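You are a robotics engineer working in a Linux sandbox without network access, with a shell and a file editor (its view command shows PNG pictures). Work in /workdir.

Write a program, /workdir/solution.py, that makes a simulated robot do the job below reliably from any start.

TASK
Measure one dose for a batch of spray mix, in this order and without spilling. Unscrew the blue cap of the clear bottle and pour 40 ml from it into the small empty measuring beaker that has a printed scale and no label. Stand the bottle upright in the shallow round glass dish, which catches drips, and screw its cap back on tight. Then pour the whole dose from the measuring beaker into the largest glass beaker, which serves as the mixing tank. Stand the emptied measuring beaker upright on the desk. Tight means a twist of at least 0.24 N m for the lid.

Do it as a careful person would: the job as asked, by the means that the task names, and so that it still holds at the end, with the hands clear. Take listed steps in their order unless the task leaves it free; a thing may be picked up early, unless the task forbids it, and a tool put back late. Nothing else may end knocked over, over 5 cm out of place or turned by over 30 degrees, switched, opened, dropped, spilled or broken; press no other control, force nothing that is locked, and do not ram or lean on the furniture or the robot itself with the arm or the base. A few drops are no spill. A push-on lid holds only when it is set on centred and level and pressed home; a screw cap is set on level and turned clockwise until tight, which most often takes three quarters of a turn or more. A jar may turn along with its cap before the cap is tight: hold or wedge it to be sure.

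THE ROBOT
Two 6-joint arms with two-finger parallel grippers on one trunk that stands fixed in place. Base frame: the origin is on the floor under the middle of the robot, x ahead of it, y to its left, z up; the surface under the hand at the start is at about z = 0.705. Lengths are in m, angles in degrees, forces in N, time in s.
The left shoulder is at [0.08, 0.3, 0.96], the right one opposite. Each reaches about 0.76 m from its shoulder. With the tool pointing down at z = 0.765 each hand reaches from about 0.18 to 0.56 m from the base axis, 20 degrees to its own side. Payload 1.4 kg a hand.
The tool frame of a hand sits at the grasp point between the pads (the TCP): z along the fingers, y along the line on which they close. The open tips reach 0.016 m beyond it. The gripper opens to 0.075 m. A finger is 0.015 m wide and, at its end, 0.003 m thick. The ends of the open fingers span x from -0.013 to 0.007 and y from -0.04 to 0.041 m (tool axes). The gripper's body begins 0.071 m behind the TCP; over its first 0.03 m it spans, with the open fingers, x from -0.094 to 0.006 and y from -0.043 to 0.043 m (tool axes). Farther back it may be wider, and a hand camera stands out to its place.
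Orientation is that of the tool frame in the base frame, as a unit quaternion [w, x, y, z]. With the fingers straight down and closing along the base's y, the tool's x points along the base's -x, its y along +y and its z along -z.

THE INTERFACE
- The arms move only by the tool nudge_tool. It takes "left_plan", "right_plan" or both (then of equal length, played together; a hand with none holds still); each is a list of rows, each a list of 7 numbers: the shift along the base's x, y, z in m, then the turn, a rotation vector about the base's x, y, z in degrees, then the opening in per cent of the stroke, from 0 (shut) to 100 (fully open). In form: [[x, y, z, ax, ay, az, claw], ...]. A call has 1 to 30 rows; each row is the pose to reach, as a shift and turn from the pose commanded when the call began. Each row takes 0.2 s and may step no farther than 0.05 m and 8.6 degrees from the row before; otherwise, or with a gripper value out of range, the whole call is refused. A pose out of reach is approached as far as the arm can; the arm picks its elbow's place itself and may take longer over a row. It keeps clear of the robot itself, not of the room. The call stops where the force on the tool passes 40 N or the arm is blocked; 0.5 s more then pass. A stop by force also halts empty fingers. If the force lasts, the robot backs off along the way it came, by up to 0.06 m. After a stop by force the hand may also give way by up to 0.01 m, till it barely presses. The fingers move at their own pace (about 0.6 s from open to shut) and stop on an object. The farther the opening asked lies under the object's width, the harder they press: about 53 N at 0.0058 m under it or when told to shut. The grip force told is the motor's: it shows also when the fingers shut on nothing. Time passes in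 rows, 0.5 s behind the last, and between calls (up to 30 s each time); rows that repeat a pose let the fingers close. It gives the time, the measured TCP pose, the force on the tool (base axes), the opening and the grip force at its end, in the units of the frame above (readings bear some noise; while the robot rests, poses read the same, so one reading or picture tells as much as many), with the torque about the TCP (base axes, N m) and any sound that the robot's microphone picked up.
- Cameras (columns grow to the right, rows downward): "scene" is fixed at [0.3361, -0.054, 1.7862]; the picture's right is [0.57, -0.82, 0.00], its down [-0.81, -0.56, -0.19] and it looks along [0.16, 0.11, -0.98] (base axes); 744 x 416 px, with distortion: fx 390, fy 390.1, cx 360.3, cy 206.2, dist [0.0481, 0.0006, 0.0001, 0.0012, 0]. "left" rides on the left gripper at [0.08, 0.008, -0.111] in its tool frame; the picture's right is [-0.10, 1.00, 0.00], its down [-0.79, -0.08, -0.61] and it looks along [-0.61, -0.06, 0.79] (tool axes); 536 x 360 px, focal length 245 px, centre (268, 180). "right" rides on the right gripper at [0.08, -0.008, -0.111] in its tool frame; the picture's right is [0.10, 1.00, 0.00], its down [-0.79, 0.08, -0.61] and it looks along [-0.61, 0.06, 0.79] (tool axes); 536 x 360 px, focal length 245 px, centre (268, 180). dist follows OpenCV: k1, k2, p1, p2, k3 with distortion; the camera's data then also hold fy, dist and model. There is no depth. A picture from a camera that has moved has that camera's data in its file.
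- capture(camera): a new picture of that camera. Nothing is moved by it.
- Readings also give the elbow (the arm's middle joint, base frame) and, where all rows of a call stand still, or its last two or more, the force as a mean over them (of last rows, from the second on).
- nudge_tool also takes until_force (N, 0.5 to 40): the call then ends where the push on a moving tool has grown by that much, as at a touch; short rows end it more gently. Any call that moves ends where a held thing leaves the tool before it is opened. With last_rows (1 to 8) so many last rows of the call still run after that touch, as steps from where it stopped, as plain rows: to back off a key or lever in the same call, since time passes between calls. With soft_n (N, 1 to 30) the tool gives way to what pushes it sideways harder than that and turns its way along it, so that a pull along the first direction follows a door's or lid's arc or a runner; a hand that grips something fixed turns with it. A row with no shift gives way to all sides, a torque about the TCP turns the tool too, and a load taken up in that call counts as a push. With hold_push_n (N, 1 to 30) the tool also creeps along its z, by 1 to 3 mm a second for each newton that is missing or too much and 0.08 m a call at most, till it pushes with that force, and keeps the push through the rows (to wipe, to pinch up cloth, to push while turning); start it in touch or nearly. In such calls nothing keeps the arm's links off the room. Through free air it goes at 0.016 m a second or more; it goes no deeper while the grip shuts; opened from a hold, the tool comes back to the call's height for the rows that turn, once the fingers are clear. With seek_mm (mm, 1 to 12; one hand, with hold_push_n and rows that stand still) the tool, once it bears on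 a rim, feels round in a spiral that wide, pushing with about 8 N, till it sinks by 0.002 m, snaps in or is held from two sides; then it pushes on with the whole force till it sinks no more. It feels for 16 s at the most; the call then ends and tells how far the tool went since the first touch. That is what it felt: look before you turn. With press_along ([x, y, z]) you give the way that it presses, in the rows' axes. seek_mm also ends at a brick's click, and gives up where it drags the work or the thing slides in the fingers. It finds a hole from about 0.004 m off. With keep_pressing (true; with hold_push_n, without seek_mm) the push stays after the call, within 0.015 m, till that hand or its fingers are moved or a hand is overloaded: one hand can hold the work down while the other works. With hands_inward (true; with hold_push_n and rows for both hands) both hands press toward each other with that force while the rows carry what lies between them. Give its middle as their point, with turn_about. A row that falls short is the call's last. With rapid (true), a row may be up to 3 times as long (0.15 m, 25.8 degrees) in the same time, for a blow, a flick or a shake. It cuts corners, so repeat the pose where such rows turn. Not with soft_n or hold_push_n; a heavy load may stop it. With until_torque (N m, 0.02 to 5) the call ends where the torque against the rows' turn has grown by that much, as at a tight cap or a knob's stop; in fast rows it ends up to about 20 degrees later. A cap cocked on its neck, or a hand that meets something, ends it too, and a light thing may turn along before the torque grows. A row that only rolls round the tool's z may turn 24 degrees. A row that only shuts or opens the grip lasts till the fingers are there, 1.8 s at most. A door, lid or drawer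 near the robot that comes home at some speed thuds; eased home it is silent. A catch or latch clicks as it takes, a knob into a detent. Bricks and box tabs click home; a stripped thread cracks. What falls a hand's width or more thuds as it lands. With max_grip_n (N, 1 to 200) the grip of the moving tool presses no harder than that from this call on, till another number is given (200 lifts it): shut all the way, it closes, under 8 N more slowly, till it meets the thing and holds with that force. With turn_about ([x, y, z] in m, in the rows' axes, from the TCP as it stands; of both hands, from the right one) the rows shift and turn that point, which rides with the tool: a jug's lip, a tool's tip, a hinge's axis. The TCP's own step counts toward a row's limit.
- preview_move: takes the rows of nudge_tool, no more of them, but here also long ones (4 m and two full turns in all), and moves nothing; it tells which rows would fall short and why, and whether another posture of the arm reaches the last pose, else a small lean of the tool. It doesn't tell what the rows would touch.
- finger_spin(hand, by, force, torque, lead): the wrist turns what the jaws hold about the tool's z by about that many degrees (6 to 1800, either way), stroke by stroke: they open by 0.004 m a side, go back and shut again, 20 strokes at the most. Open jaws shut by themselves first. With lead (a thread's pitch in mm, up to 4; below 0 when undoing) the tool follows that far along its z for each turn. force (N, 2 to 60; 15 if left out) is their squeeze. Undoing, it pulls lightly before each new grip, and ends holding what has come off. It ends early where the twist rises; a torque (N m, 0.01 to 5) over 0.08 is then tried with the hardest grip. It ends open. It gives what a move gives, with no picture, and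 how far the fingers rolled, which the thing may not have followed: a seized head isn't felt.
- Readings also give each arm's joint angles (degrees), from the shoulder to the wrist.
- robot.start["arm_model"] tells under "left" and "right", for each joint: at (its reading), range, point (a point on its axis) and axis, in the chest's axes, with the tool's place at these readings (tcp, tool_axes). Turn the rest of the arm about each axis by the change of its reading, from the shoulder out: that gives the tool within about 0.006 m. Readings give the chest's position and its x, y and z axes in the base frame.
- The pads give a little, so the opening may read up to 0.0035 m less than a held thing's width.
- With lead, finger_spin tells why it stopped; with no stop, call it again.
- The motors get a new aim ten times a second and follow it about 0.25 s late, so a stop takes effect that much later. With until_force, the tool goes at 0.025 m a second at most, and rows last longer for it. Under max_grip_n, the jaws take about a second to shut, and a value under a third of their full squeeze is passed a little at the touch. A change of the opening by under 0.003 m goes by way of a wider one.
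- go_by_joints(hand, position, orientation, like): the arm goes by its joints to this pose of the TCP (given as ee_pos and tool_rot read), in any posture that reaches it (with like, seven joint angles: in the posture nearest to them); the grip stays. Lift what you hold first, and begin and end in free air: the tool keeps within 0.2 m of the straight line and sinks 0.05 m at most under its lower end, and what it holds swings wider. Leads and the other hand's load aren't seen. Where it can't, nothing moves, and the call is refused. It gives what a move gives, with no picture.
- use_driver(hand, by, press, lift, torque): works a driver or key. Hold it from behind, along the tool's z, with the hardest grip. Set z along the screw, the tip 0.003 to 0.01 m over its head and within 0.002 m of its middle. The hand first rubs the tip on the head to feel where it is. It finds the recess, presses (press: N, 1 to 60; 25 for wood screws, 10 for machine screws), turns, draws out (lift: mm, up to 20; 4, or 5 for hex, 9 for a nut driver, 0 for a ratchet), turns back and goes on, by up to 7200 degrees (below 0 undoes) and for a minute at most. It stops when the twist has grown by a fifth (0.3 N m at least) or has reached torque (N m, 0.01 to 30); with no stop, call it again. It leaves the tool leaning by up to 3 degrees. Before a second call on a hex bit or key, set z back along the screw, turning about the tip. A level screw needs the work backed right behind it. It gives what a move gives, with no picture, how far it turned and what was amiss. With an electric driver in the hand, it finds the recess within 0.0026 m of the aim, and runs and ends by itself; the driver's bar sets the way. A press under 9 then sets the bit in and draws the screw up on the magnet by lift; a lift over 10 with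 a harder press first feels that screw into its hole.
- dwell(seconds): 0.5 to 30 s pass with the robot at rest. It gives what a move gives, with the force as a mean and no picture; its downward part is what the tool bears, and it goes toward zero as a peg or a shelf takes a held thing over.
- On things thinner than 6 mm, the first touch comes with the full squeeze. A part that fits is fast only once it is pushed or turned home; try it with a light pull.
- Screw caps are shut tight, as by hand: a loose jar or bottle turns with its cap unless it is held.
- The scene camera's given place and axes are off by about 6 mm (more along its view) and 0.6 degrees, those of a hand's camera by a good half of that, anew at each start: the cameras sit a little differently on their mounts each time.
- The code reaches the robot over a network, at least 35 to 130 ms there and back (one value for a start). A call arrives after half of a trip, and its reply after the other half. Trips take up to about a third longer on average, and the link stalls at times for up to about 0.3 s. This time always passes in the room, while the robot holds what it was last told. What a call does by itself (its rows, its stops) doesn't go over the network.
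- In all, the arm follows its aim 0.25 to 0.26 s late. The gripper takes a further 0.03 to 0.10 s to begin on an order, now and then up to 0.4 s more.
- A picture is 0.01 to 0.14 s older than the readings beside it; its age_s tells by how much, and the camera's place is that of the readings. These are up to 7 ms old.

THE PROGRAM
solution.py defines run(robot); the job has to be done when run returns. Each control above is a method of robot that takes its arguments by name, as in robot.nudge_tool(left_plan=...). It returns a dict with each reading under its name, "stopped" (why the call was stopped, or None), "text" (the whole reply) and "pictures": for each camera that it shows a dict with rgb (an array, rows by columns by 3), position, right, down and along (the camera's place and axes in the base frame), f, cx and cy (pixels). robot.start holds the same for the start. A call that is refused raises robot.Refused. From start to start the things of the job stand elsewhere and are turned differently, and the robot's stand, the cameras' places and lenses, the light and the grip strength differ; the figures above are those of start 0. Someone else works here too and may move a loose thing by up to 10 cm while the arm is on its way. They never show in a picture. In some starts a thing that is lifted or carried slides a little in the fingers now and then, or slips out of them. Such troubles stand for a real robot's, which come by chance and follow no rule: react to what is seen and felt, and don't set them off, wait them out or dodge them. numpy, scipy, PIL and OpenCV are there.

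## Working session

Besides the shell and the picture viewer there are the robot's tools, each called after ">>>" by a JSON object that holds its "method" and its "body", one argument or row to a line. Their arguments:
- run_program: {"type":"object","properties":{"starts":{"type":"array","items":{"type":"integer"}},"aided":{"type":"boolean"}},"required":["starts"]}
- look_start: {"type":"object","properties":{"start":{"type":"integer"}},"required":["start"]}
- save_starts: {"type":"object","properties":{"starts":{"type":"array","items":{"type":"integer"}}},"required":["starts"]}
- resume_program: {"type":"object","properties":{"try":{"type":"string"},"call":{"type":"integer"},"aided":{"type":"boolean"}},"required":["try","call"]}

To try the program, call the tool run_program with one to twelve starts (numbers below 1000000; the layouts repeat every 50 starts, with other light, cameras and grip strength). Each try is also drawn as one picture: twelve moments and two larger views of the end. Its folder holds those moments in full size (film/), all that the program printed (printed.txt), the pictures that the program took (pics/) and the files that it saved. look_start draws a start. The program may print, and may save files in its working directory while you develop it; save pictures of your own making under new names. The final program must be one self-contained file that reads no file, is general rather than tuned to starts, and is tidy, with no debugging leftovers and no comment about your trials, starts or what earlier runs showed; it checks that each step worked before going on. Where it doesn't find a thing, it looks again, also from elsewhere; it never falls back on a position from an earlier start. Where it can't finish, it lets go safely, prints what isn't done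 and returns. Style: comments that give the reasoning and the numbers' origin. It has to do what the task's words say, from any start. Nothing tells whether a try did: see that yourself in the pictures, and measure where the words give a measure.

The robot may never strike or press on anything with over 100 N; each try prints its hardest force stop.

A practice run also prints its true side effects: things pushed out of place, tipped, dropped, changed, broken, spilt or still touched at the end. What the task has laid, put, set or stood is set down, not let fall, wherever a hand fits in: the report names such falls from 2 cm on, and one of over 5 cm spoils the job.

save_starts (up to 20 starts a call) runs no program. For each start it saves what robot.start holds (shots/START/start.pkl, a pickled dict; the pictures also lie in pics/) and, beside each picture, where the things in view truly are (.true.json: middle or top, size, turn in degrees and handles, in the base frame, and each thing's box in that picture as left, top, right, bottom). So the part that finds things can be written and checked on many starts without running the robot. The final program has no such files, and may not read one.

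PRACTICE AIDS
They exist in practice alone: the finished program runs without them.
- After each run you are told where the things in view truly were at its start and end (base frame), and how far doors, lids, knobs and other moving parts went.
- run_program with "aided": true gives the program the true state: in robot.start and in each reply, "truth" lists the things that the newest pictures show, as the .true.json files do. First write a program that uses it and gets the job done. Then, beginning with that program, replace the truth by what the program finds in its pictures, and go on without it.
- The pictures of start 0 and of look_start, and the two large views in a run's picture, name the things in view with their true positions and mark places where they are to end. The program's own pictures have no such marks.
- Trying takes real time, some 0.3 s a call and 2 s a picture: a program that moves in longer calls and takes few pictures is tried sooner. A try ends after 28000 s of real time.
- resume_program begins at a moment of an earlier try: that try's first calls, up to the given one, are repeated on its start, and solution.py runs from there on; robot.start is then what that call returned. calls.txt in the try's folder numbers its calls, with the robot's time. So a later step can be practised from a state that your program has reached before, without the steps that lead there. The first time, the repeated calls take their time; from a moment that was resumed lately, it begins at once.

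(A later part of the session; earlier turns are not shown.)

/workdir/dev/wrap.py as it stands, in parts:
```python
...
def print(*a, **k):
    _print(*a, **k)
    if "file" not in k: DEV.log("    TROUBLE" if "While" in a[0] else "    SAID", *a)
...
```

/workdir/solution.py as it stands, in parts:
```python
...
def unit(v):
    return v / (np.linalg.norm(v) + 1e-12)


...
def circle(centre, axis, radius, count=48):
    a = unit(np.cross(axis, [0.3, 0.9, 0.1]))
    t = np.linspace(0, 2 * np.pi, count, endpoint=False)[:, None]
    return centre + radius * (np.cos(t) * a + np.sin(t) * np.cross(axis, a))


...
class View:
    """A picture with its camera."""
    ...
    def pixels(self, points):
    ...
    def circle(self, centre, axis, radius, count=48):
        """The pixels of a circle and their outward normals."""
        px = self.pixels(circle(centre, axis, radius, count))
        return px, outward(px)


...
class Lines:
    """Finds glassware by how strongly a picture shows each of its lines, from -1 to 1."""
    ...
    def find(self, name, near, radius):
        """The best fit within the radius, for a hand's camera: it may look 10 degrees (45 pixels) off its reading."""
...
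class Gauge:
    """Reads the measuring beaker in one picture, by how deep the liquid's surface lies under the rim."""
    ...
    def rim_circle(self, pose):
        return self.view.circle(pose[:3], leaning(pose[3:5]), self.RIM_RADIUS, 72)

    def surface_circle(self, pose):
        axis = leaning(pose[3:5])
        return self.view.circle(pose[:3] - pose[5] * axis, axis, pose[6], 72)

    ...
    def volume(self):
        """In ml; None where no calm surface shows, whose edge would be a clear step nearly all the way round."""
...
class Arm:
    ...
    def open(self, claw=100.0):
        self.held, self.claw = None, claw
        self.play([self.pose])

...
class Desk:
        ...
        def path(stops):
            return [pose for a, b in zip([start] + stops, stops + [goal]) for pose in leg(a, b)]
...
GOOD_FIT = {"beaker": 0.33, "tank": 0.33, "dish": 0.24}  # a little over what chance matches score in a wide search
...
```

```bash
cd /workdir; sed -n 1990,2309p solution.py
```

```text
        for turned, sidelong, distance, elevation in itertools.product(
                range(-75, 76, 15), (-31, 31), (0.25, 0.22, 0.28), (30, 36, 24)):
            heading = way[0] + turned
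            R = turn(toward(heading + 90), 28) @ held.standing(foot, heading)[1]
            camera = rim - distance * turn(toward(heading + sidelong + 90), elevation) @ toward(heading + sidelong)
            pose = camera - R @ arm.camera, R
            if in_plain_view(arm.hand, *pose, wanted):
                dislike = 0.00008 * abs(turned) + 0.1 * abs(distance - 0.25) + 0.0004 * abs(elevation - 30)
                options.append((dislike + self.stale(pose), pose))
        pose = roomiest(options, lambda pose: desk.room(arm, [pose], posts, other, WIDTHS["beaker"], held))
        return None if pose is None else (pose, *way, room(way))

    def beaker_grip(self, heading, back=0.0, up=0.0):
        return (self.feet["beaker"] + (BEAKER_GRIP_HEIGHT + up) * UP + (0.003 - back) * toward(heading),
                tool_frame(heading, BEAKER_LEAN))

    def plan_beaker_grip(self, arm):
        """A pose that shows the measuring beaker, the heading to grip it with, and the room that this has."""
        posts, other = self.desk.posts(ignore=["beaker"]), self.desk.other_arm(arm)
        ahead = bearing(arm.hand, self.feet["beaker"])

        def room(heading):
            poses = [self.beaker_grip(heading, *by) for by in ((0, 0), (0.015, 0.03), (0.06, 0.06))]
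            return self.desk.room(arm, poses, posts, other, STROKE)
        heading = roomiest([(0.00005 * abs(h - ahead) + self.stale(self.beaker_grip(h, 0.06, 0.06)), h)
                            for h in ahead + np.arange(-90, 91, 10)], room)
        return None if heading is None else (self.beaker_grip(heading, 0.06, 0.06), heading, room(heading))

    def beaker_room(self, arm):
        grip = self.plan_beaker_grip(arm)
        emptying = grip and self.plan_emptying(arm, Held("beaker", self.beaker_grip(grip[1]), self.feet["beaker"]))
        return min(grip[-1], emptying[-1] + 0.005) if emptying else -1.0

    def choose_beaker_arm(self):
        """The tank stands on the left hand's side, but it may stand so close that only the right one gets by it."""
        arm = roomiest([(0.0, self.left), (0.005, self.right)], self.beaker_room, enough=0.016)
        if arm is None:
            raise Trouble("neither hand has room to take the measuring beaker and empty it")
        return arm

    def take_beaker(self):
        """Looks at the measuring beaker from 6 cm and again from 3 cm above its grip, and shuts the hand on it."""
        if self.beaker_arm.held:
            return
        self.clear_view()
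        self.glance("tank", "beaker")  # one picture has the gap between them right
        from_above = dict(self.feet)
        arm = self.beaker_arm = self.choose_beaker_arm()
        (_, heading, _), _, axis = self.approach(
            arm, "beaker", lambda: self.plan_beaker_grip(arm), lambda view: self.see_glass(view, "beaker"))
        self.feet["beaker"] = arm.set_plumb(axis, self.feet["beaker"] + Gauge.RIM_HEIGHT * UP) - Gauge.RIM_HEIGHT * UP
        arm.settle(self.beaker_grip(heading, 0.015, 0.03), 0.003, 2, 0.015)
        seen = self.see_glass(arm.look(), "beaker", 0.015)
        if seen is None or np.linalg.norm(seen[0] - self.feet["beaker"]) > 0.016:
            raise Trouble(f"the measuring beaker is not before the {arm.hand} hand")
        self.feet["beaker"] = seen[0]
        if apart(seen[0], from_above["beaker"]) < 0.03:  # by so much the cameras disagree, and about the tank as well
            self.feet["tank"] = from_above["tank"] + flat(seen[0] - from_above["beaker"])
        arm.settle(self.beaker_grip(heading), 0.002, 3, 0.012)
        arm.shut_on("beaker", self.feet["beaker"], max_grip_n=30)  # thin glass
        self.beaker_home = self.feet["beaker"], arm.heading, arm.plumb

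    def empty_beaker(self):
        """Finds the tank past the held beaker, checks it once more from over its rim, and tips the dose in."""
        self.take_beaker()
        arm = self.beaker_arm
        self.raise_load(arm)

        def see(view, radius=SHOVE):
            beaker = view.behind(arm.held_point(0.036), arm.pose[1] @ arm.held.axis, 0.029, 0.039)
            return self.see_glass(view, "tank", radius, beaker)
        (_, heading, azimuth, _), _, axis = self.approach(arm, "tank", lambda: self.plan_emptying(arm, arm.held), see)
        self.feet["tank"] = arm.set_plumb(axis, self.feet["tank"] + TANK_HEIGHT * UP) - TANK_HEIGHT * UP

        def tipped(*tilts):
            rim = self.feet["tank"] + TANK_HEIGHT * UP
            return [self.beaker_tipped(arm.held, rim, heading, azimuth, tilt) for tilt in tilts]
        above = raised(*tipped(20), 0.015)
        self.desk.travel(arm, above)
        arm.settle(above, 0.004, 2)
        seen = see(arm.look(), 0.02)
        if seen is None:
            raise Trouble("the tank is not under the measuring beaker")
        self.feet["tank"] = seen[0]
        arm.follow(tipped(30, 40, 45), 0.02, 7.0)
        arm.settle(*tipped(45), 0.004, 2)
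        # 40 ml reach the lip at about 65 degrees and are out by 95; the rest drains the last drops.
        arm.follow(tipped(*range(50, 96, 5)), 0.02, 3.5)
        arm.follow(tipped(*range(100, 121, 5)), 0.02, 6.0)
        arm.wait(2.0)
        self.dose = 0.0
        arm.follow(tipped(*range(110, -1, -10)), 0.03, 8.0)

    def stand_beaker(self):
        """Stands the beaker where it was taken from, and sees that it stands there and is empty."""
        arm = self.beaker_arm
        home, heading, plumb = self.beaker_home
        if arm.held:
            arm.use_plumb(plumb)
            self.carry(arm, home, heading)
            self.put_down(arm, home[2])
            self.let_go(arm)
        arm.settle(self.beaker_grip(heading, 0.06, 0.06), 0.01, 1)
        view = arm.look()
        seen = self.see_glass(view, "beaker", 0.03)
        self.desk.travel(arm, arm.aside)
        if seen is None:
            self.find_from_above(self.scene(), "beaker", self.feet["beaker"])
        elif (Gauge(view, seen[0] + Gauge.RIM_HEIGHT * UP, seen[1]).volume() or 0.0) > 8:
            self.empty_beaker()
            raise Trouble("the measuring beaker was not empty")

    # ----------------------------------------------------------------------------------- things far away

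    @contextlib.contextmanager
    def supposing(self, holding=False, **feet):
        """Lets plans be tried with things standing elsewhere and, if asked, with the bottle in the right hand."""
        real, held = dict(self.feet), self.right.held
        self.feet.update(feet)
        self.right.held = Held("bottle", self.bottle_grip(0.0), self.feet["bottle"]) if holding else None
        try:
            yield
        finally:
            self.feet.update(real)
            self.right.held = held

    def room_for_work(self, beaker):
        """The least room of pouring, emptying and capping, were the measuring beaker to stand there.

        The hands are always close to each other at the cap, so that room is counted generously.
        """
        dish = drawn_in(self.feet["dish"])
        with self.supposing(holding=True, beaker=beaker, dish=dish):
            pour = self.plan_pour()
            station = pour and self.find_station(dish, bearing("right", dish) + BOTTLE_OFFSET, True)
        if station is None:
            return -1.0
        with self.supposing(beaker=beaker, bottle=self.feet["dish"]):
            return min(pour[-1], station[-1] + 0.012, max(map(self.beaker_room, (self.left, self.right))))

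    def fetch_beaker(self):
        """Moves the measuring beaker if it stands where some later step has no room, and there is a better spot."""
        if self.beaker_arm.held:
            self.stand_beaker()
            self.glance("tank", "beaker")
        here = self.feet["beaker"]
        if self.room_for_work(here) > 0:
            return
        tank = self.feet["tank"]
        options = [(0.01 * apart(spot, here) + 0.2 * max(0.0, 0.17 - apart(spot, tank)), spot)
                   for spot in self.desk.free_spots() if all(apart(spot, arm_base(hand)) < 0.6 for hand in SIDE)]
        spot = roomiest(options, self.room_for_work, enough=0.02)
        if spot is None:
            return
        self.take_beaker()
        arm, spot = self.beaker_arm, spot + flat(self.feet["tank"] - tank)  # as that hand has it
        with self.supposing(beaker=spot):
            grip = self.plan_beaker_grip(arm)
        if grip is None:
            raise Trouble(f"the {arm.hand} hand has no room to stand the measuring beaker nearer")
        self.beaker_home = spot, grip[1], arm.plumb
        self.stand_beaker()
        self.glance("tank", "beaker")
        if self.room_for_work(self.feet["beaker"]) < 0:
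            raise Trouble("the measuring beaker still leaves no room")

    def fetch_dish(self):
        """The shut fingers, flat side down, bear lightly on the floor of a far dish and draw it in."""
        right, desk = self.right, self.desk
        if not beyond_reach(self.feet["dish"]):
            return
        self.look_again(right, "dish", self.feet["dish"])
        start, end = self.feet["dish"], drawn_in(self.feet["dish"])
        self.dish_origin = start if self.dish_origin is None else self.dish_origin
        way = np.linspace(start, end, 6)
        posts, other = desk.posts(ignore=["dish"]), desk.other_arm(right)

        def poses(roll):
            R = tool_frame(bearing("right", start), 50) @ turn(UP, roll)
            return [(foot + DISH_FLOOR * UP - 0.016 * R[:, 2], R) for foot in way]  # the tips lie beyond the TCP
        roll = roomiest([(0.0, 90), (0.0, -90)], lambda roll: desk.room(right, poses(roll), posts, other, 0.0))
        if roll is None or gap_to_posts(np.c_[way, np.full(6, STACKS["dish"][0][0])], posts) < 0.004:
            raise Trouble("the dish has no clear way in")
        first, *_, last = poses(roll)
        desk.travel(right, raised(first, 0.07))
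        right.open(0.0)
        try:
            right.settle(raised(first, 0.03), 0.003, 2)
            right.lower_to_touch(first[0][2])
            # 12 mm more keep the tips down with a few N, even as the arm sags less nearer in.
            p, R = raised(right.pose, -0.012)
            right.follow([(p, R), (p + last[0] - first[0], R)], 0.008)
        finally:
            right.lift(0.07)
        right.open()
        self.feet["dish"] = end
        self.clear_view()
        self.feet["dish"] = (self.sightings(self.scene(), "dish", (start + end) / 2) + [end])[0]
        if beyond_reach(self.feet["dish"]):
            raise Trouble("the dish did not come all the way in")

    def long_grip(self, heading, height=BOTTLE_GRIP_HEIGHT):
        """The fingers come in on a flat slope, which keeps the camera under the cap's top."""
        back = 2 * (height - BOTTLE_GRIP_HEIGHT)
        return self.feet["bottle"] + height * UP + (0.003 - back) * toward(heading), tool_frame(heading, LONG_LEAN)

    def take_far_bottle(self):
        right = self.right
        if right.held:
            return

        def plan():
            posts, other = self.desk.posts(ignore=["bottle"]), self.desk.other_arm(right)
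            ahead = bearing("right", self.feet["bottle"])
            options = [(0.0004 * abs(h - ahead) + self.stale(self.long_grip(h, 0.11)), h)
                       for h in ahead + np.arange(-30, 31, 10)]
            heading = roomiest(options, lambda h: self.desk.room(
                right, [self.long_grip(h, z) for z in (BOTTLE_GRIP_HEIGHT, 0.09, 0.11)], posts, other, STROKE))
            return None if heading is None else (self.long_grip(heading, 0.11), heading)
        right.use_plumb(np.eye(3))
        (_, heading), _, _ = self.approach(right, "bottle", plan, self.see_bottle)
        self.grip_bottle(self.long_grip, heading, (0.095, 0.083))  # any nearer, the gripper hides the cap

    def fetch_bottle(self):
        if self.right.held or beyond_reach(self.feet["bottle"]):
            self.take_far_bottle()
            self.raise_load(self.right)
            self.set_aside(self.right)

    def push_dish_home(self):
        """A dish that was drawn in is pushed back by the bottle in it, as far as the scene camera says it lacks."""
        if self.dish_origin is None:
            return
        if self.right.held:
            self.let_go(self.right)
        self.look_again(self.right, "bottle", self.feet["bottle"])
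        start = self.feet["bottle"]
        self.take_far_bottle()
        self.slide_dish(self.right.held_point() + flat(self.dish_origin - start), self.right.heading)
        self.leave_dish(start, self.dish_origin)

    # ------------------------------------------------------------------------------------------- trouble

    def draw_back(self):
        """Brings the hands back to where a step can begin anew."""
        for arm in (self.left, self.right):
            if arm.held and arm.held.name == "cap" and self.capped:
                arm.held = None
            elif arm.held and arm.held.name == "cap" and apart(arm.pose[0], self.feet["bottle"]) < 0.06:
                arm.lift(0.04)
            tip = np.r_[arm.pose[0], 0.0][None]
            gap, name = min([(1.0, "")] + [(gap_to_posts(tip, self.desk.stack(name)), name) for name in self.feet])
            if self.lost and self.lost.arm is arm:  # what it lost may stand anywhere under it
                gap, name = 0.0, self.lost.name
            if not arm.held:
                arm.open()
                if gap < 0.06:
                    self.withdraw(arm, name)
        if self.lost:
            self.look_again(self.lost.arm, self.lost.name, self.feet[self.lost.name])
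            self.lost = None

    def set_aside(self, arm):
        """Stands what a hand holds on the nearest free spot of the desk, unless it stands already, and lets go."""
        desk, here = self.desk, arm.held_point()
        if here[2] > DESK + 0.02:
            posts, other, offset = desk.posts(), desk.other_arm(arm), BOTTLE_OFFSET * (arm.held.name == "bottle")
            options = [(0.05 * apart(at, here), (at, bearing(arm.hand, at) + offset)) for at in desk.free_spots()]
            place = roomiest(options, lambda at: desk.room(arm, [arm.held.standing(*at)], posts, other, STROKE),
                             least=0.0)
            if place is None:
                raise Trouble(f"there is no free spot for the {arm.held.name}")
            self.carry(arm, *place)
            self.put_down(arm)
        self.let_go(arm)

    def works(self, name, step):
        try:
            step()
            return True
        except (Trouble, self.robot.Refused) as trouble:
            print(f"While trying to {name}: {trouble}")
            if isinstance(trouble, Slipped) and trouble.name != "cap":
                self.lost, self.feet[trouble.name] = trouble, on_desk(trouble.near)
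            return False

    def attempt(self, name, step):
        """Tries a step up to five times, but anew only once both hands are clear; tells whether it was done."""
        for _ in range(5):
            if self.works(name, step):
                return True
            if not any(self.works("draw back", self.draw_back) for _ in range(3)):
                break
        return False

    def give_up(self):
        """Leaves nothing hanging in a hand."""
        for arm in (self.right, self.left):
            self.attempt(f"free the {arm.hand} hand", lambda: arm.held and self.set_aside(arm))


def run(robot):
    job = Job(robot)
    steps = [("find the things", job.survey),
             ("get the measuring beaker within reach", job.fetch_beaker),
             ("get the dish within reach", job.fetch_dish),
             ("get the bottle within reach", job.fetch_bottle),
             ("unscrew the cap", job.uncap),
             ("pour 40 ml into the measuring beaker", job.pour_dose),
             ("stand the bottle in the dish", job.stand_in_dish),
             ("screw the cap on tight", job.recap),
             ("slide the dish back to its place", job.return_dish),
             ("push a far dish back to its place", job.push_dish_home),
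             ("pour the dose into the tank", job.empty_beaker),
             ("stand the measuring beaker on the desk", job.stand_beaker)]
    while steps and job.attempt(*steps[0]):
        steps.pop(0)
    if steps:
        job.give_up()
    print("Not done: " + "; ".join(name for name, _ in steps) + "." if steps else "The job is done.")
```

```bash
cd /workdir; python - <<'E'
import cv2,numpy as np
d='runs/032_start608/pics/'
ims=[]
for n in ['358_left','361_left','378_left','381_left','390_left','414_left']:
    im=cv2.imread(d+n+'.png'); cv2.putText(im,n,(3,14),0,0.5,(0,0,255),1); ims.append(im)
cv2.imwrite('pics/slip608.png',np.vstack([np.hstack(ims[:3]),np.hstack(ims[3:])]))
E
sed -n 1878,1964p solution.py; grep -n "class Gauge" solution.py
```

```text
    def plan_pour(self):
        """Where the left camera sees both the neck and the liquid, how the right hand tips the bottle, and the room."""
        left, right, desk = self.left, self.right, self.desk
        foot = on_desk(self.feet["beaker"])
        rim, posts, beside = foot + Gauge.RIM_HEIGHT * UP, desk.posts(), desk.posts(ignore=["beaker"])
        wanted = np.vstack([circle(rim, UP, 0.032, 6), circle(foot, UP, 0.028, 6), rim + 0.055 * UP])
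        # From 35 degrees above, the desk is the liquid's background; from close by, a millilitre is most of a pixel.
        views = []
        for azimuth, elevation, distance, sidelong, lean in itertools.product(
                range(0, 181, 15), (36, 29, 44), (0.17, 0.2, 0.24), (-45, -30, 0, 30, 45), (25, 40, 55)):
            camera = foot + 0.025 * UP + distance * turn(toward(azimuth - 90), elevation) @ toward(azimuth)
            R = tool_frame(azimuth + 180 + sidelong, lean)
            pose = camera - R @ left.camera, R
            if in_plain_view("left", *pose, wanted):
                sight = np.vstack([camera + np.linspace(0.1, 0.8, 6)[:, None] * (end - camera) for end in (foot, rim)])
                behind = np.c_[foot - np.outer([0.04, 0.08], toward(azimuth)), [0.025, 0.025]]
                dislike = 0.0004 * abs(elevation - 36) + 0.1 * (distance - 0.17) + self.stale(pose)
                dislike += 0.005 * (gap_to_posts(behind, beside) < 0)
                views.append((dislike, azimuth, pose, np.c_[sight, np.full(12, 0.015)]))
        plans = {}

        def room(way):
            azimuth, heading = way
            poses = [bottle_tipped(right.held, rim, heading, azimuth, tilt) for tilt in (98, 85, 70, 50, 25, 0)]
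            gap = desk.room(right, poses, posts, NOTHING, load_posts=beside)
            if gap < 0.004:
                return gap
            sweep, pouring = desk.other_arm(left, poses), desk.balls(right, poses[1])[0]

            def view_room(view):
                return min(desk.room(left, [view[0]], posts, sweep), gap_to_posts(view[1], beside) + 0.02,
                           gap_to_balls(view[1], pouring) + 0.02)
            # The ring is fitted best from within 65 degrees of its axis, and not behind the left hand's fingers.
            p, R = poses[2]
            ring = circle(p + R @ (right.held.foot + RING_HEIGHT * right.held.axis), R @ right.held.axis, 0.012, 4)
            options = [(dislike + 0.0001 * abs(azimuth - 45 - at) + 0.01 * (not in_plain_view("left", *pose, ring)),
                        (pose, sight)) for dislike, at, pose, sight in views if abs(azimuth - at) < 70]
            view = roomiest(options, view_room)
            if view is None:
                return -1.0
            plans[way] = view[0], heading, azimuth, min(gap, view_room(view))
            return plans[way][-1]
        ahead = bearing("right", foot)
        # The right hand's camera dips beyond the lip; the more sideways the bottle is tipped, the nearer it stays.
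        ways = [(0.00015 * (abs(offset - 100) + abs(between - 35)), (ahead + offset, ahead + offset - between))
                for offset in range(55, 146, 15) for between in (35, 20, 50, 58, 65, 73)]
        return plans.get(roomiest(ways, room, enough=0.025))

    def pour_dose(self):
        """The left hand, cap in its fingers, holds its camera on the beaker while the right hand pours."""
        left, right = self.left, self.right
        self.take_bottle()
        if right.held_point()[1] > self.feet["beaker"][1]:  # from the left hand's side it would have to pass that hand
            self.raise_load(right)
            for arm in (left, right):
                self.desk.travel(arm, arm.aside)
        self.glance("tank")  # the left hand is to stay low beside it, and it may have been moved
        seen = []

        def see(view):
            """At long reach the camera's reading leans by degrees; turned back by them, the beaker's place is true."""
            found = self.see_glass(view, "beaker")
            if found is None:
                return None
            seen[:] = found[0] + Gauge.RIM_HEIGHT * UP, found[1]
            if len(self.blind) < 2 and Gauge(view, *seen).faintness > 0.32:  # it may read better from elsewhere
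                return None
            return on_desk(view.position + swing(seen[1], UP) @ (seen[0] - view.position)), UP
        (_, heading, azimuth, _), view, _ = self.approach(left, "beaker", self.plan_pour, see)
        pour = Pour(left, right, heading, azimuth, self.feet["beaker"] + Gauge.RIM_HEIGHT * UP, seen, self.dose)
        self.raise_load(right)
        self.desk.travel(right, pour.pose(0))
        self.check_bottle_in_hand()
        try:
            pour.meter()
        except Trouble:
            self.blind.append(view.position)
            raise
        finally:
            self.dose = pour.volume
            if right.held:
                pour.tip_to(0)
        print(f"The measuring beaker holds {self.dose:.1f} ml.")

    # ------------------------------------------------------------------------------------------ the tank

    @staticmethod
696:class Gauge:
```

View /workdir/pics/slip608.png

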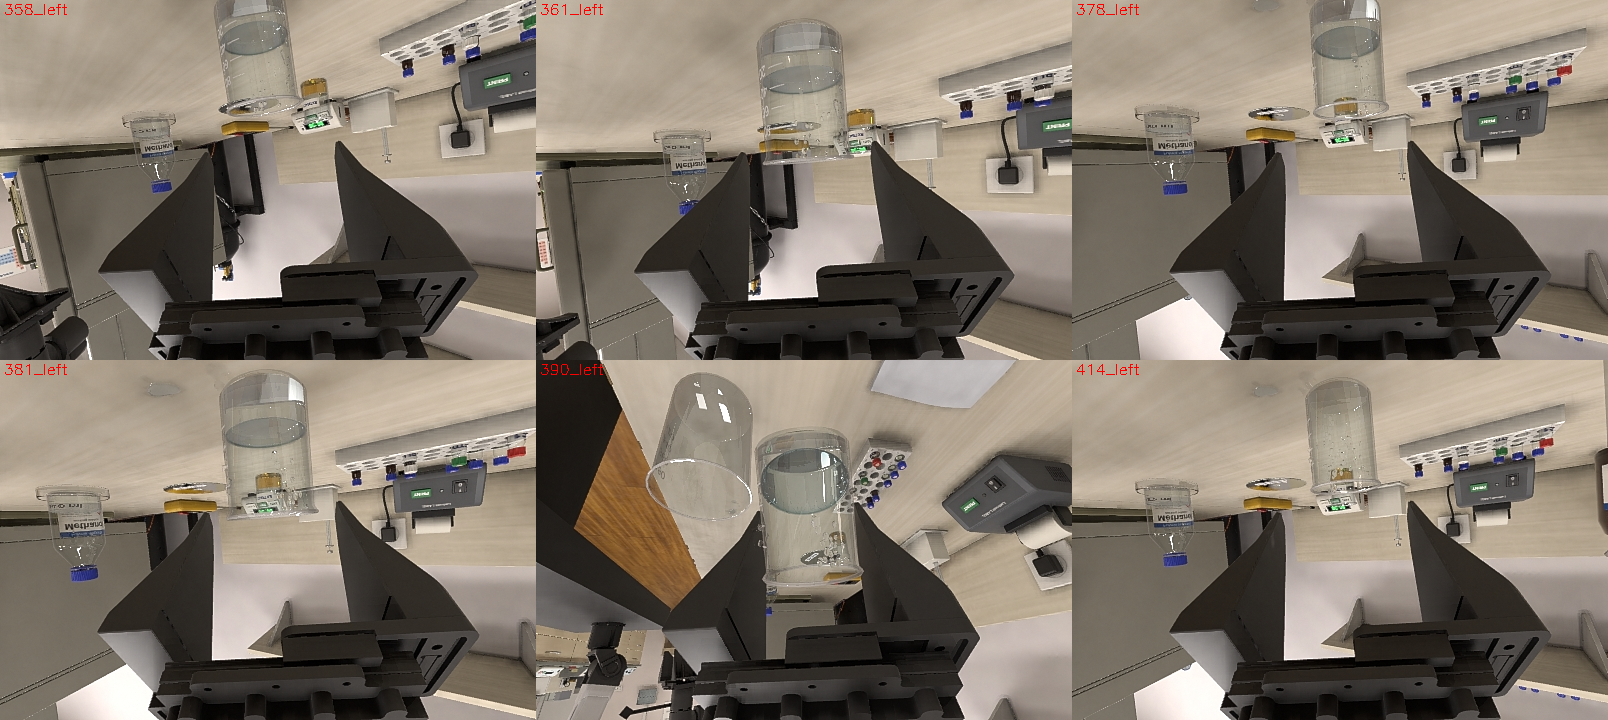

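```bash
cd /workdir; sed -n 690,790p solution.py; grep -n "class View" -A42 solution.py | head -80; grep -n "def see_glass" -A24 solution.py; cat runs/032_start608/pics/361_left.json; grep -ln "Gauge" dev/*.py | xargs ls -t | head
```

```text
        trust = peak / max(np.percentile(peak, 70), 1e-6)
    weight = np.clip(strength - 0.6 * peak[:, None], 1e-9, None)
    found = (strength[:, 0] < peak) & (strength[:, -1] < peak)
    return px + normal * (weight @ steps / weight.sum(1))[:, None], normal, np.clip(trust, 0, 1) * found


class Gauge:
    """Reads the measuring beaker in one picture, by how deep the liquid's surface lies under the rim."""
    RIM_RADIUS, RIM_HEIGHT = OUTLINES["beaker"]["circles"][0][:2]
    SURFACE_RADIUS = 0.0234
    # The beaker's inside: its depth, and its bore of 47.3 mm. The printed marks do not agree with that bore.
    EMPTY_DEPTH, ML_PER_M = 0.0691, 1760.0

    def __init__(self, view, rim, axis):
        self.view = view
        self.pose = np.r_[rim, np.degrees([-axis[1], axis[0]])]
        bluish = cv2.GaussianBlur(tint(view.rgb), (0, 0), 0.7)
        for _ in range(3):
            self.rim_edge = snap(bluish, *self.rim_circle(self.pose), ridge=True)
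            self.pose = self.fit(self.pose)
        self.rim, self.axis = self.pose[:3], leaning(self.pose[3:])
        self.faintness = min(0.4, 1 - self.rim_edge[2].mean())  # against the desk's sheen, the rim hardly stands out
        # The liquid is faintly green: it takes more of the red than glass or a shadow does.
        self.red = cv2.GaussianBlur(np.log((view.rgb[..., 0] + 12) / (view.rgb[..., 1] + 12)), (0, 0), 0.7)

    def rim_circle(self, pose):
        return self.view.circle(pose[:3], leaning(pose[3:5]), self.RIM_RADIUS, 72)

    def surface_circle(self, pose):
        axis = leaning(pose[3:5])
        return self.view.circle(pose[:3] - pose[5] * axis, axis, pose[6], 72)

    def fit(self, start, surface_edge=None):
        """The rim's middle, the two angles of the axis and, given the surface's edge, its depth and radius."""
        def miss(pose):
            pairs = [(self.rim_circle(pose)[0], self.rim_edge)]
            if surface_edge is not None:
                pairs.append((self.surface_circle(pose)[0], surface_edge))
            across = [((px - target) * normal).sum(1) * trust for px, (target, normal, trust) in pairs]
            return np.concatenate(across + [(pose[:3] - start[:3]) / 0.005, 0.3 * (pose[3:5] - start[3:5])])
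        units = [0.001, 0.001, 0.001, 1, 1, 0.001, 0.001]
        return least_squares(miss, start, loss="soft_l1", f_scale=0.25, x_scale=units[:len(start)]).x

    def volume(self):
        """In ml; None where no calm surface shows, whose edge would be a clear step nearly all the way round."""
        sight = unit(flat(self.rim - self.view.position))[:2]
        poses = [np.r_[self.rim, self.pose[3:] + roll * sight, depth, self.SURFACE_RADIUS]
                 for depth in np.arange(0.015, 0.07, 0.0005) for roll in range(-2, 3)]
        px, normal = (np.array(part) for part in zip(*map(self.surface_circle, poses)))
        steps = np.tanh((sample(self.red, px + 1.8 * normal) - sample(self.red, px - 1.5 * normal)) / 0.03).mean(1)
        if steps.max() < 0.45:
            return None
        pose = poses[steps.argmax()]
        for _ in range(3):
            pose = self.fit(pose, snap(self.red, *self.surface_circle(pose), ridge=False))
        # Of a faint rim only the upper edge shows, up to 1.3 mm over the middle of its bead.
        return (self.EMPTY_DEPTH - pose[5] + 0.0032 * self.faintness) * self.ML_PER_M

# ------------------------------------------------------------------------------------------------ motion

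class Trouble(Exception):
    """A step did not work; it may be tried again."""


def blend(a, b, share):
    return a[0] + share * (b[0] - a[0]), from_rotvec(share * rotvec(b[1] @ a[1].T)) @ a[1]


def strides(a, b, step, angle):
    """How many steps of this length or angle lie between two poses."""
    return max(np.linalg.norm(b[0] - a[0]) / step, np.linalg.norm(rotvec(b[1] @ a[1].T)) / angle, 1e-6)


def paced(path, step, angle):
    """One pose for each row along a path; the first and last rows are short, so that nothing sloshes or swings."""
    marks = np.cumsum([0] + [strides(a, b, step, angle) for a, b in zip(path, path[1:])])
    lengths = np.ones(int(np.ceil(marks[-1])) + (marks[-1] > 2))
    lengths[[0, -1]] = 0.5
    poses = []
    for mark in np.cumsum(lengths) * marks[-1] / lengths.sum():
        k = min(np.searchsorted(marks, mark), len(path) - 1)
        poses.append(blend(path[k - 1], path[k], (mark - marks[k - 1]) / (marks[k] - marks[k - 1])))
    return poses


def raised(pose, height):
    return pose[0] + height * UP, pose[1]


# Each thing as a stack of cylinders (radius, height of the top), and its width where it is gripped.
STACKS = {"bottle": [(0.033, 0.085), (0.025, 0.105), (0.018, 0.137)], "beaker": [(0.028, 0.072)],
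          "tank": [(0.048, 0.125)], "dish": [(0.044, 0.014)], "cap": [(0.017, 0.016)]}
WIDTHS = {"bottle": 0.066, "beaker": 0.055, "cap": 0.034}
NOTHING = np.array([[9.0, 9.0, 9.0, 0.0]])  # a ball out of everyone's way


class Held:
    """A thing in the fingers: the middle of its foot and its axis, in the tool frame."""

    def __init__(self, name, pose, foot):
        self.name, self.heading, self.upright = name, azimuth_of(pose[1][:, 2]), pose[1]
193:class View:
194-    """A picture with its camera."""
195-
196-    def __init__(self, picture, position=None, axes=None):
197-        self.rgb = np.asarray(picture["rgb"]).astype(np.float32)
198-        self.position = np.array(picture["position"], float) if position is None else position
199-        self.axes = square_up([picture["right"], picture["down"], picture["along"]]) if axes is None else axes
200-        self.f = float(picture["f"])
201-        self.K = np.array([[self.f, 0, picture["cx"]], [0, picture.get("fy", self.f), picture["cy"]], [0, 0, 1.0]])
202-        self.dist = np.array(picture.get("dist", np.zeros(5)), float)
203-
204-    def pixels(self, points):
205-        c = (np.asarray(points, float) - self.position) @ self.axes.T
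206-        x, y = (c[..., k] / np.maximum(c[..., 2], 1e-3) for k in (0, 1))
207-        k1, k2, p1, p2, k3 = self.dist
208-        r2 = np.minimum(x * x + y * y, 4.0)
209-        grow = 1 + r2 * (k1 + r2 * (k2 + r2 * k3))
210-        x, y = x * grow + 2 * p1 * x * y + p2 * (r2 + 2 * x * x), y * grow + p1 * (r2 + 2 * y * y) + 2 * p2 * x * y
211-        return np.stack([x * self.K[0, 0] + self.K[0, 2], y * self.K[1, 1] + self.K[1, 2]], -1) - 0.5
212-
213-    def ray(self, pixel):
214-        x, y = cv2.undistortPoints(np.array([[pixel]], float) + 0.5, self.K, self.dist)[0, 0]
215-        return unit(np.array([x, y, 1.0]) @ self.axes)
216-
217-    def at_height(self, pixel, z):
218-        ray = self.ray(pixel)
219-        return self.position + ray * (z - self.position[2]) / min(ray[2], -1e-3)
220-
221-    def scale(self, point):
222-        """Pixels per metre at this point."""
223-        return self.f / max((point - self.position) @ self.axes[2], 0.03)
224-
225-    def behind(self, centre, axis, radius, half_height):
226-        """A mask of what a cylinder covers in the picture, with two pixels to spare."""
227-        corners = self.pixels(np.vstack([circle(centre + z * axis, axis, radius) for z in (-half_height, half_height)]))
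228-        hull = cv2.convexHull(np.round(corners).astype(np.int32))
229-        mask = cv2.fillConvexPoly(np.zeros(self.rgb.shape[:2], np.uint8), hull, 1)
230-        return cv2.dilate(mask, np.ones((5, 5))) > 0
231-
232-    def circle(self, centre, axis, radius, count=48):
233-        """The pixels of a circle and their outward normals."""
234-        px = self.pixels(circle(centre, axis, radius, count))
235-        return px, outward(px)
1370:    def see_glass(self, view, name, radius=SHOVE, hidden=False):
1371-        """A glass thing in a hand's picture, or None: the point plumb under its rim's middle, and its axis."""
1372-        lines, height = Lines(view, hidden), OUTLINES[name]["circles"][0][1]
1373-        least = GOOD_FIT[name] - 0.04 * (radius < 0.03)
1374-        others = [at for other, at in self.feet.items() if other not in (name, "bottle", "beaker")]
1375-        shape = "beaker with dose" if name == "beaker" and self.dose > DOSE - 4 else name
1376-        fits = [lines.find(shape, self.feet[name], min(0.03, radius))]
1377-        if radius > 0.03 and fits[0][0] < least + 0.12:
1378-            score, foot, axis = lines.find(shape, self.feet[name], radius)
1379-            fits.append((score - 0.07, foot, axis))  # a wide search meets better chance matches
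1380-        for score, foot, axis in sorted(fits, key=lambda fit: -fit[0]):
1381-            foot = foot + height * (axis - UP)
1382-            near = abs(foot[2] - DESK) < 0.045 and apart(foot, self.feet[name]) < SHOVE + 0.03
1383-            if score > least and near and all(apart(foot, at) > 0.04 for at in others):
1384-                return foot, axis
1385-        return None
1386-
1387-    def see_neck(self, view, radius):
1388-        """The middle of the bottle's ring as the right hand's camera shows it from above, or None."""
1389-        near = self.feet["bottle"] + RING_HEIGHT * UP
1390-        if not self.capped:
1391-            return fit_ring(view, near, radius)[0]
1392-        cap = fit_cap(view, near + CAP_TIGHT * UP, radius)
1393-        return None if cap is None else cap - CAP_TIGHT * UP
1394-
{"position": [0.284, 0.1356, 0.7792], "right": [0.6517, 0.7583, 0.0151], "down": [-0.0242, 0.0011, 0.9997], "along": [0.7581, -0.6519, 0.0191], "f": 244.7, "cx": 268.0, "cy": 180.0, "age_s": 0.028}dev/clean_032.py
dev/wrap.py
dev/mock.py
dev/clean_026.py
dev/h3.py
dev/h2.py
dev/g3.py
dev/a9.py
dev/a8.py
dev/a7.py
```

```bash
cd /workdir; cat > dev/n1.py <<'E'
# dose seen from the pre-grip pictures (a viewpoint not used for metering)
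import sys,glob,json,re,cv2,numpy as np
sys.path.insert(0,'/workdir')
import solution as S
from multiprocessing import Pool
def load(f):
    d=json.load(open(f[:-4]+'.json')); d['rgb']=cv2.imread(f)[...,::-1]; return S.View(d)
def one(a):
    run,home=a
    fs=sorted(glob.glob('/workdir/runs/%s/pics/*.png'%run))
    last_scene=[i for i,f in enumerate(fs) if 'scene' in f]
    first=[i for i in last_scene if i>len(fs)-16][0]
    out=[];crop=None
    for f in fs[first:]:
        if 'scene' in f: continue
        v=load(f)
        best=None
        for shape in ('beaker with dose','beaker'):
            for h in home:
                r=S.Lines(v,False).find(shape,np.array([h[0],h[1],S.DESK]),0.03)
                if best is None or r[0]>best[0]: best=r
        s,foot,axis=best
        if s<S.GOOD_FIT['beaker']-0.04: out.append((f[-13:-4].split('/')[-1],'-')); continue
        g=S.Gauge(v,foot+S.Gauge.RIM_HEIGHT*axis,axis); vol=g.volume()
        out.append((f.split('/')[-1][:-4],'none' if vol is None else '%.1f'%vol))
    return run,out
H={600:[(.45,-.02)],601:[(.4,-.07)],602:[(.45,-.02)],603:[(.45,-.02)],604:[(.45,-.02)],605:[(.5,-.02)],606:[(.45,-.02)],607:[(.45,-.02)],608:[(.4,.03),(.405,.061)],609:[(.5,-.07)],610:[(.45,-.02)],611:[(.45,-.07)]}
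if __name__=='__main__':
    with Pool(4) as p:
        for run,out in p.map(one,[('032_start%d'%k,h) for k,h in H.items()]): print(run,out)
E
time python dev/n1.py
```

```text
032_start600 [('329_left', '38.8'), ('332_left', '38.9'), ('343_left', '-'), ('346_left', 'none'), ('365_left', 'none')]
032_start601 [('340_left', '39.0'), ('343_left', '40.3'), ('350_left', '-'), ('353_left', '-'), ('372_left', 'none')]
032_start602 [('293_left', 'none'), ('296_left', '46.6'), ('305_left', '50.8'), ('307_left', '75.6'), ('329_left', 'none')]
032_start603 [('331_left', '39.1'), ('334_left', '33.0'), ('344_left', '-'), ('347_left', '-'), ('367_left', 'none')]
032_start604 [('310_left', '39.4'), ('313_left', '40.7'), ('322_left', '-'), ('325_left', '-'), ('344_left', 'none')]
032_start605 [('343_left', '41.3'), ('345_left', '43.1'), ('354_left', '-'), ('357_left', '-'), ('379_left', 'none')]
032_start606 [('314_left', '37.8'), ('317_left', '38.3'), ('327_left', '-'), ('330_left', '-'), ('351_left', 'none')]
032_start607 [('295_left', '40.8'), ('297_left', '41.0'), ('306_left', 'none'), ('309_left', 'none'), ('327_left', 'none')]
032_start608 [('358_left', '40.7'), ('361_left', '41.1'), ('378_left', '39.5'), ('381_left', '41.6'), ('390_left', '-'), ('393_left', 'none'), ('414_left', 'none')]
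032_start609 [('322_left', '40.0'), ('325_left', '40.1'), ('335_left', 'none'), ('337_left', '-'), ('358_left', 'none')]
032_start610 [('355_left', '40.1'), ('358_left', 'none'), ('367_left', '-'), ('370_left', '-'), ('390_left', 'none')]
032_start611 [('310_left', '38.8'), ('313_left', '40.0'), ('324_left', '-'), ('326_left', '-'), ('347_left', 'none')]
real	1m42.613s
user	3m14.816s
sys	0m2.024s
```

```bash
cd /workdir; cat > dev/n2.py <<'E'
import sys,glob,json,cv2,numpy as np
sys.path.insert(0,'/workdir'); sys.path.insert(0,'/workdir/dev')
import solution as S
from n1 import load,H
ims=[]
for k,n in [(602,'293_left'),(602,'296_left'),(603,'331_left'),(603,'334_left')]:
    f='/workdir/runs/032_start%d/pics/%s.png'%(k,n); v=load(f)
    s,foot,axis=S.Lines(v,False).find('beaker with dose',np.array([*H[k][0],S.DESK]),0.03)
    g=S.Gauge(v,foot+S.Gauge.RIM_HEIGHT*axis,axis)
    c=v.pixels(foot+0.036*axis); print(k,n,round(s,2),foot.round(3),axis.round(3),g.volume(),'elev',np.degrees(np.arcsin(S.unit(v.position-g.rim)[2])).round(1))
    im=cv2.imread(f); im=cv2.copyMakeBorder(im,100,100,100,100,0)
    x0,y0=int(c[0])-80+100,int(c[1])-90+100
    crop=cv2.resize(im[y0:y0+180,x0:x0+160],None,fx=2.6,fy=2.6,interpolation=cv2.INTER_CUBIC)
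    mark=crop.copy()
    depth=S.Gauge.EMPTY_DEPTH-40/S.Gauge.ML_PER_M
    for pts,col in ((g.rim_circle(g.pose)[0],(0,255,0)),(g.surface_circle(np.r_[g.pose,depth,0.0234])[0],(0,0,255))):
        for p in pts[::2]: cv2.circle(mark,(int((p[0]+0.5+100-x0)*2.6),int((p[1]+0.5+100-y0)*2.6)),1,col,-1)
    t=np.vstack([crop[::-1,::-1],mark[::-1,::-1]]).copy(); cv2.putText(t,'%d %s'%(k,n),(3,14),0,0.5,(0,0,255),1); ims.append(t)
cv2.imwrite('/workdir/pics/dose602.png',np.hstack(ims))
E
python dev/n2.py
```

```text
602 293_left 0.45 [ 0.44  -0.023  0.714] [ 0.009 -0.011  1.   ] None elev 6.9
602 296_left 0.4 [ 0.445 -0.02   0.71 ] [ 0.003 -0.028  1.   ] 46.61439675846756 elev 3.5
603 331_left 0.58 [ 0.438 -0.012  0.695] [ 0.054 -0.025  0.998] 39.12967179740805 elev 15.3
603 334_left 0.45 [ 0.444 -0.013  0.696] [ 0.053 -0.035  0.998] 33.01530075795133 elev 5.1
```

View /workdir/pics/dose602.png

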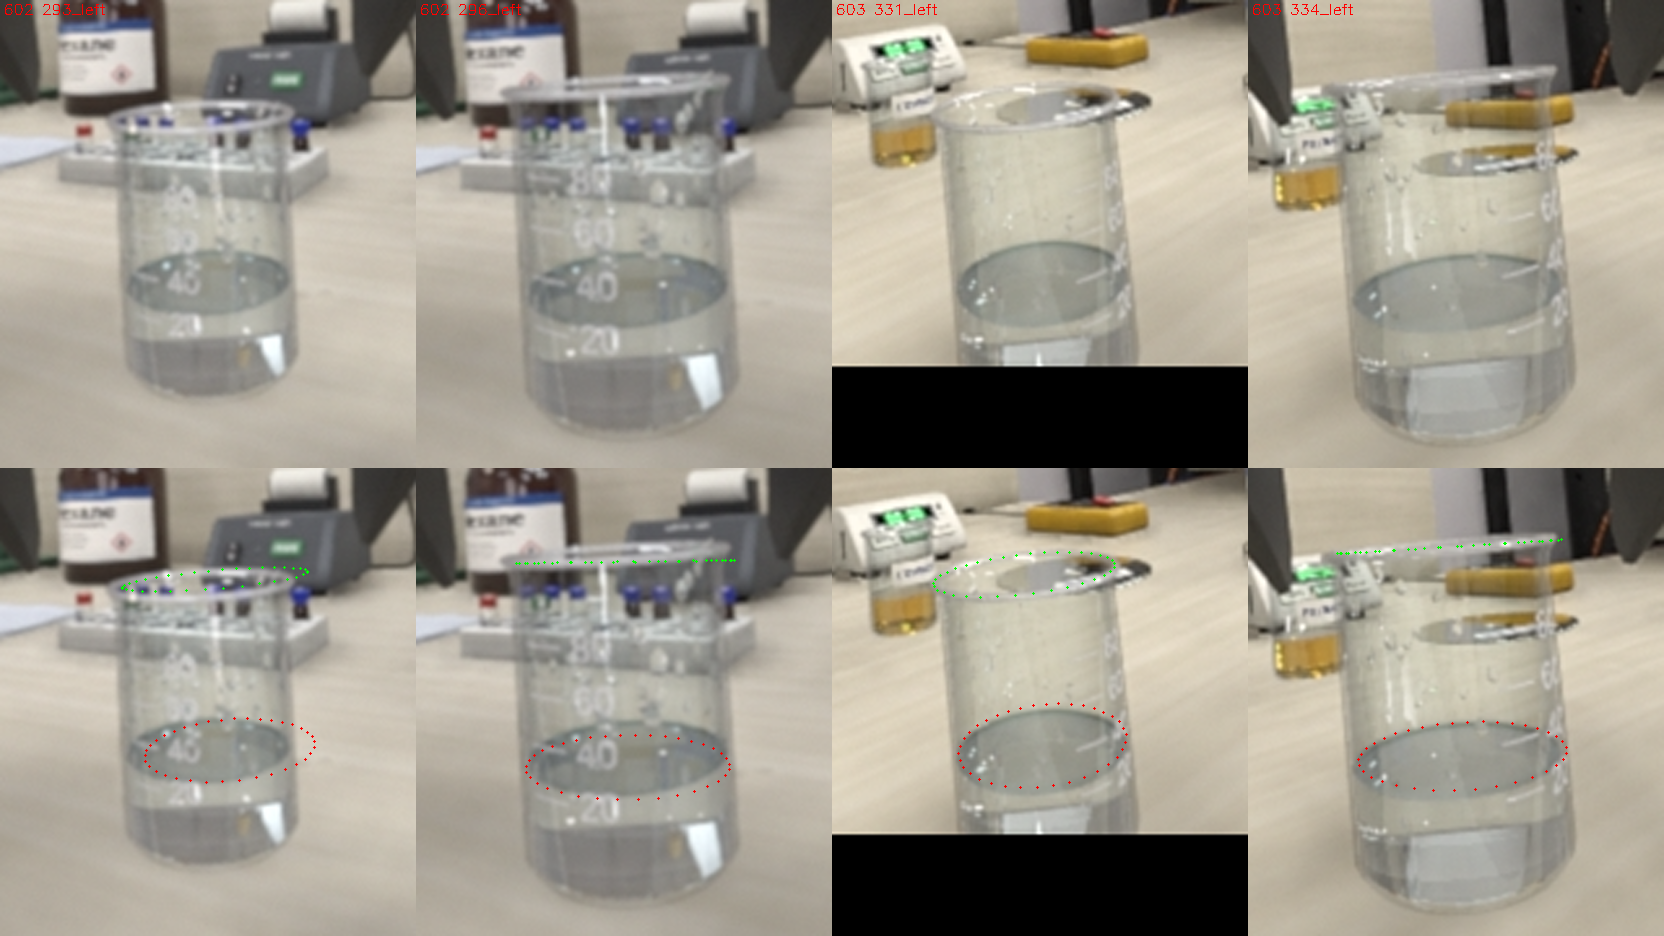

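```bash
cd /workdir; ls; ls shots | head -3; f=$(ls shots/*/pics/*scene.true.json | head -1); python - "$f" <<'E'
import json,sys
d=json.load(open(sys.argv[1]))
items=d if isinstance(d,list) else d.get('things',d)
for t in items:
    s=json.dumps(t)
    if any(w in s for w in('beaker','bottle','dish')): print(s[:700])
E
grep -il "ml\b" runs/*/printed.txt | wc -l; grep -rhi "true\b.*ml\|ml.*true" runs/*/printed.txt | head; ls *.md notes* 2>/dev/null; grep -n -i "ml\b\|volume" dev/wrap.py | head -20
```

```text
__pycache__
dev
pics
runs
shots
solution.py
src
src_bak10
src_bak11
src_bak12
src_bak12b
src_bak13
src_bak13b
src_bak14
src_bak14b
src_bak7
src_bak8
src_bak9
src_ctx4
start0
tab.py
0
1
10
{"name": "working methanol bottle", "centre": [0.432, -0.111, 0.771], "size": [0.066, 0.066, 0.133], "yaw": 156.0, "tilt": 0, "foot_top_z": [0.705, 0.838], "box": [385, 250, 413, 277]}
{"name": "one hundred millilitre beaker", "centre": [0.45, -0.02, 0.741], "size": [0.056, 0.053, 0.072], "yaw": -90.0, "tilt": 0, "foot_top_z": [0.705, 0.777], "box": [364, 225, 385, 249]}
{"name": "petri dish", "centre": [0.538, -0.164, 0.712], "size": [0.088, 0.088, 0.014], "yaw": 2.0, "tilt": 0, "foot_top_z": [0.705, 0.719], "box": [419, 227, 452, 259]}
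{"name": "large beaker", "centre": [0.352, 0.159, 0.768], "size": [0.094, 0.09, 0.125], "yaw": 11.0, "tilt": 0, "foot_top_z": [0.705, 0.83], "box": [273, 206, 316, 248]}
{"name": "solvent beaker", "centre": [0.63, 0.52, 0.741], "size": [0.056, 0.053, 0.072], "yaw": -90.0, "tilt": 0, "foot_top_z": [0.705, 0.777], "box": [240, 63, 265, 89]}
140
79:_spy(Gauge, "volume", lambda o, g: "%s " % (o and round(o, 1)))
```

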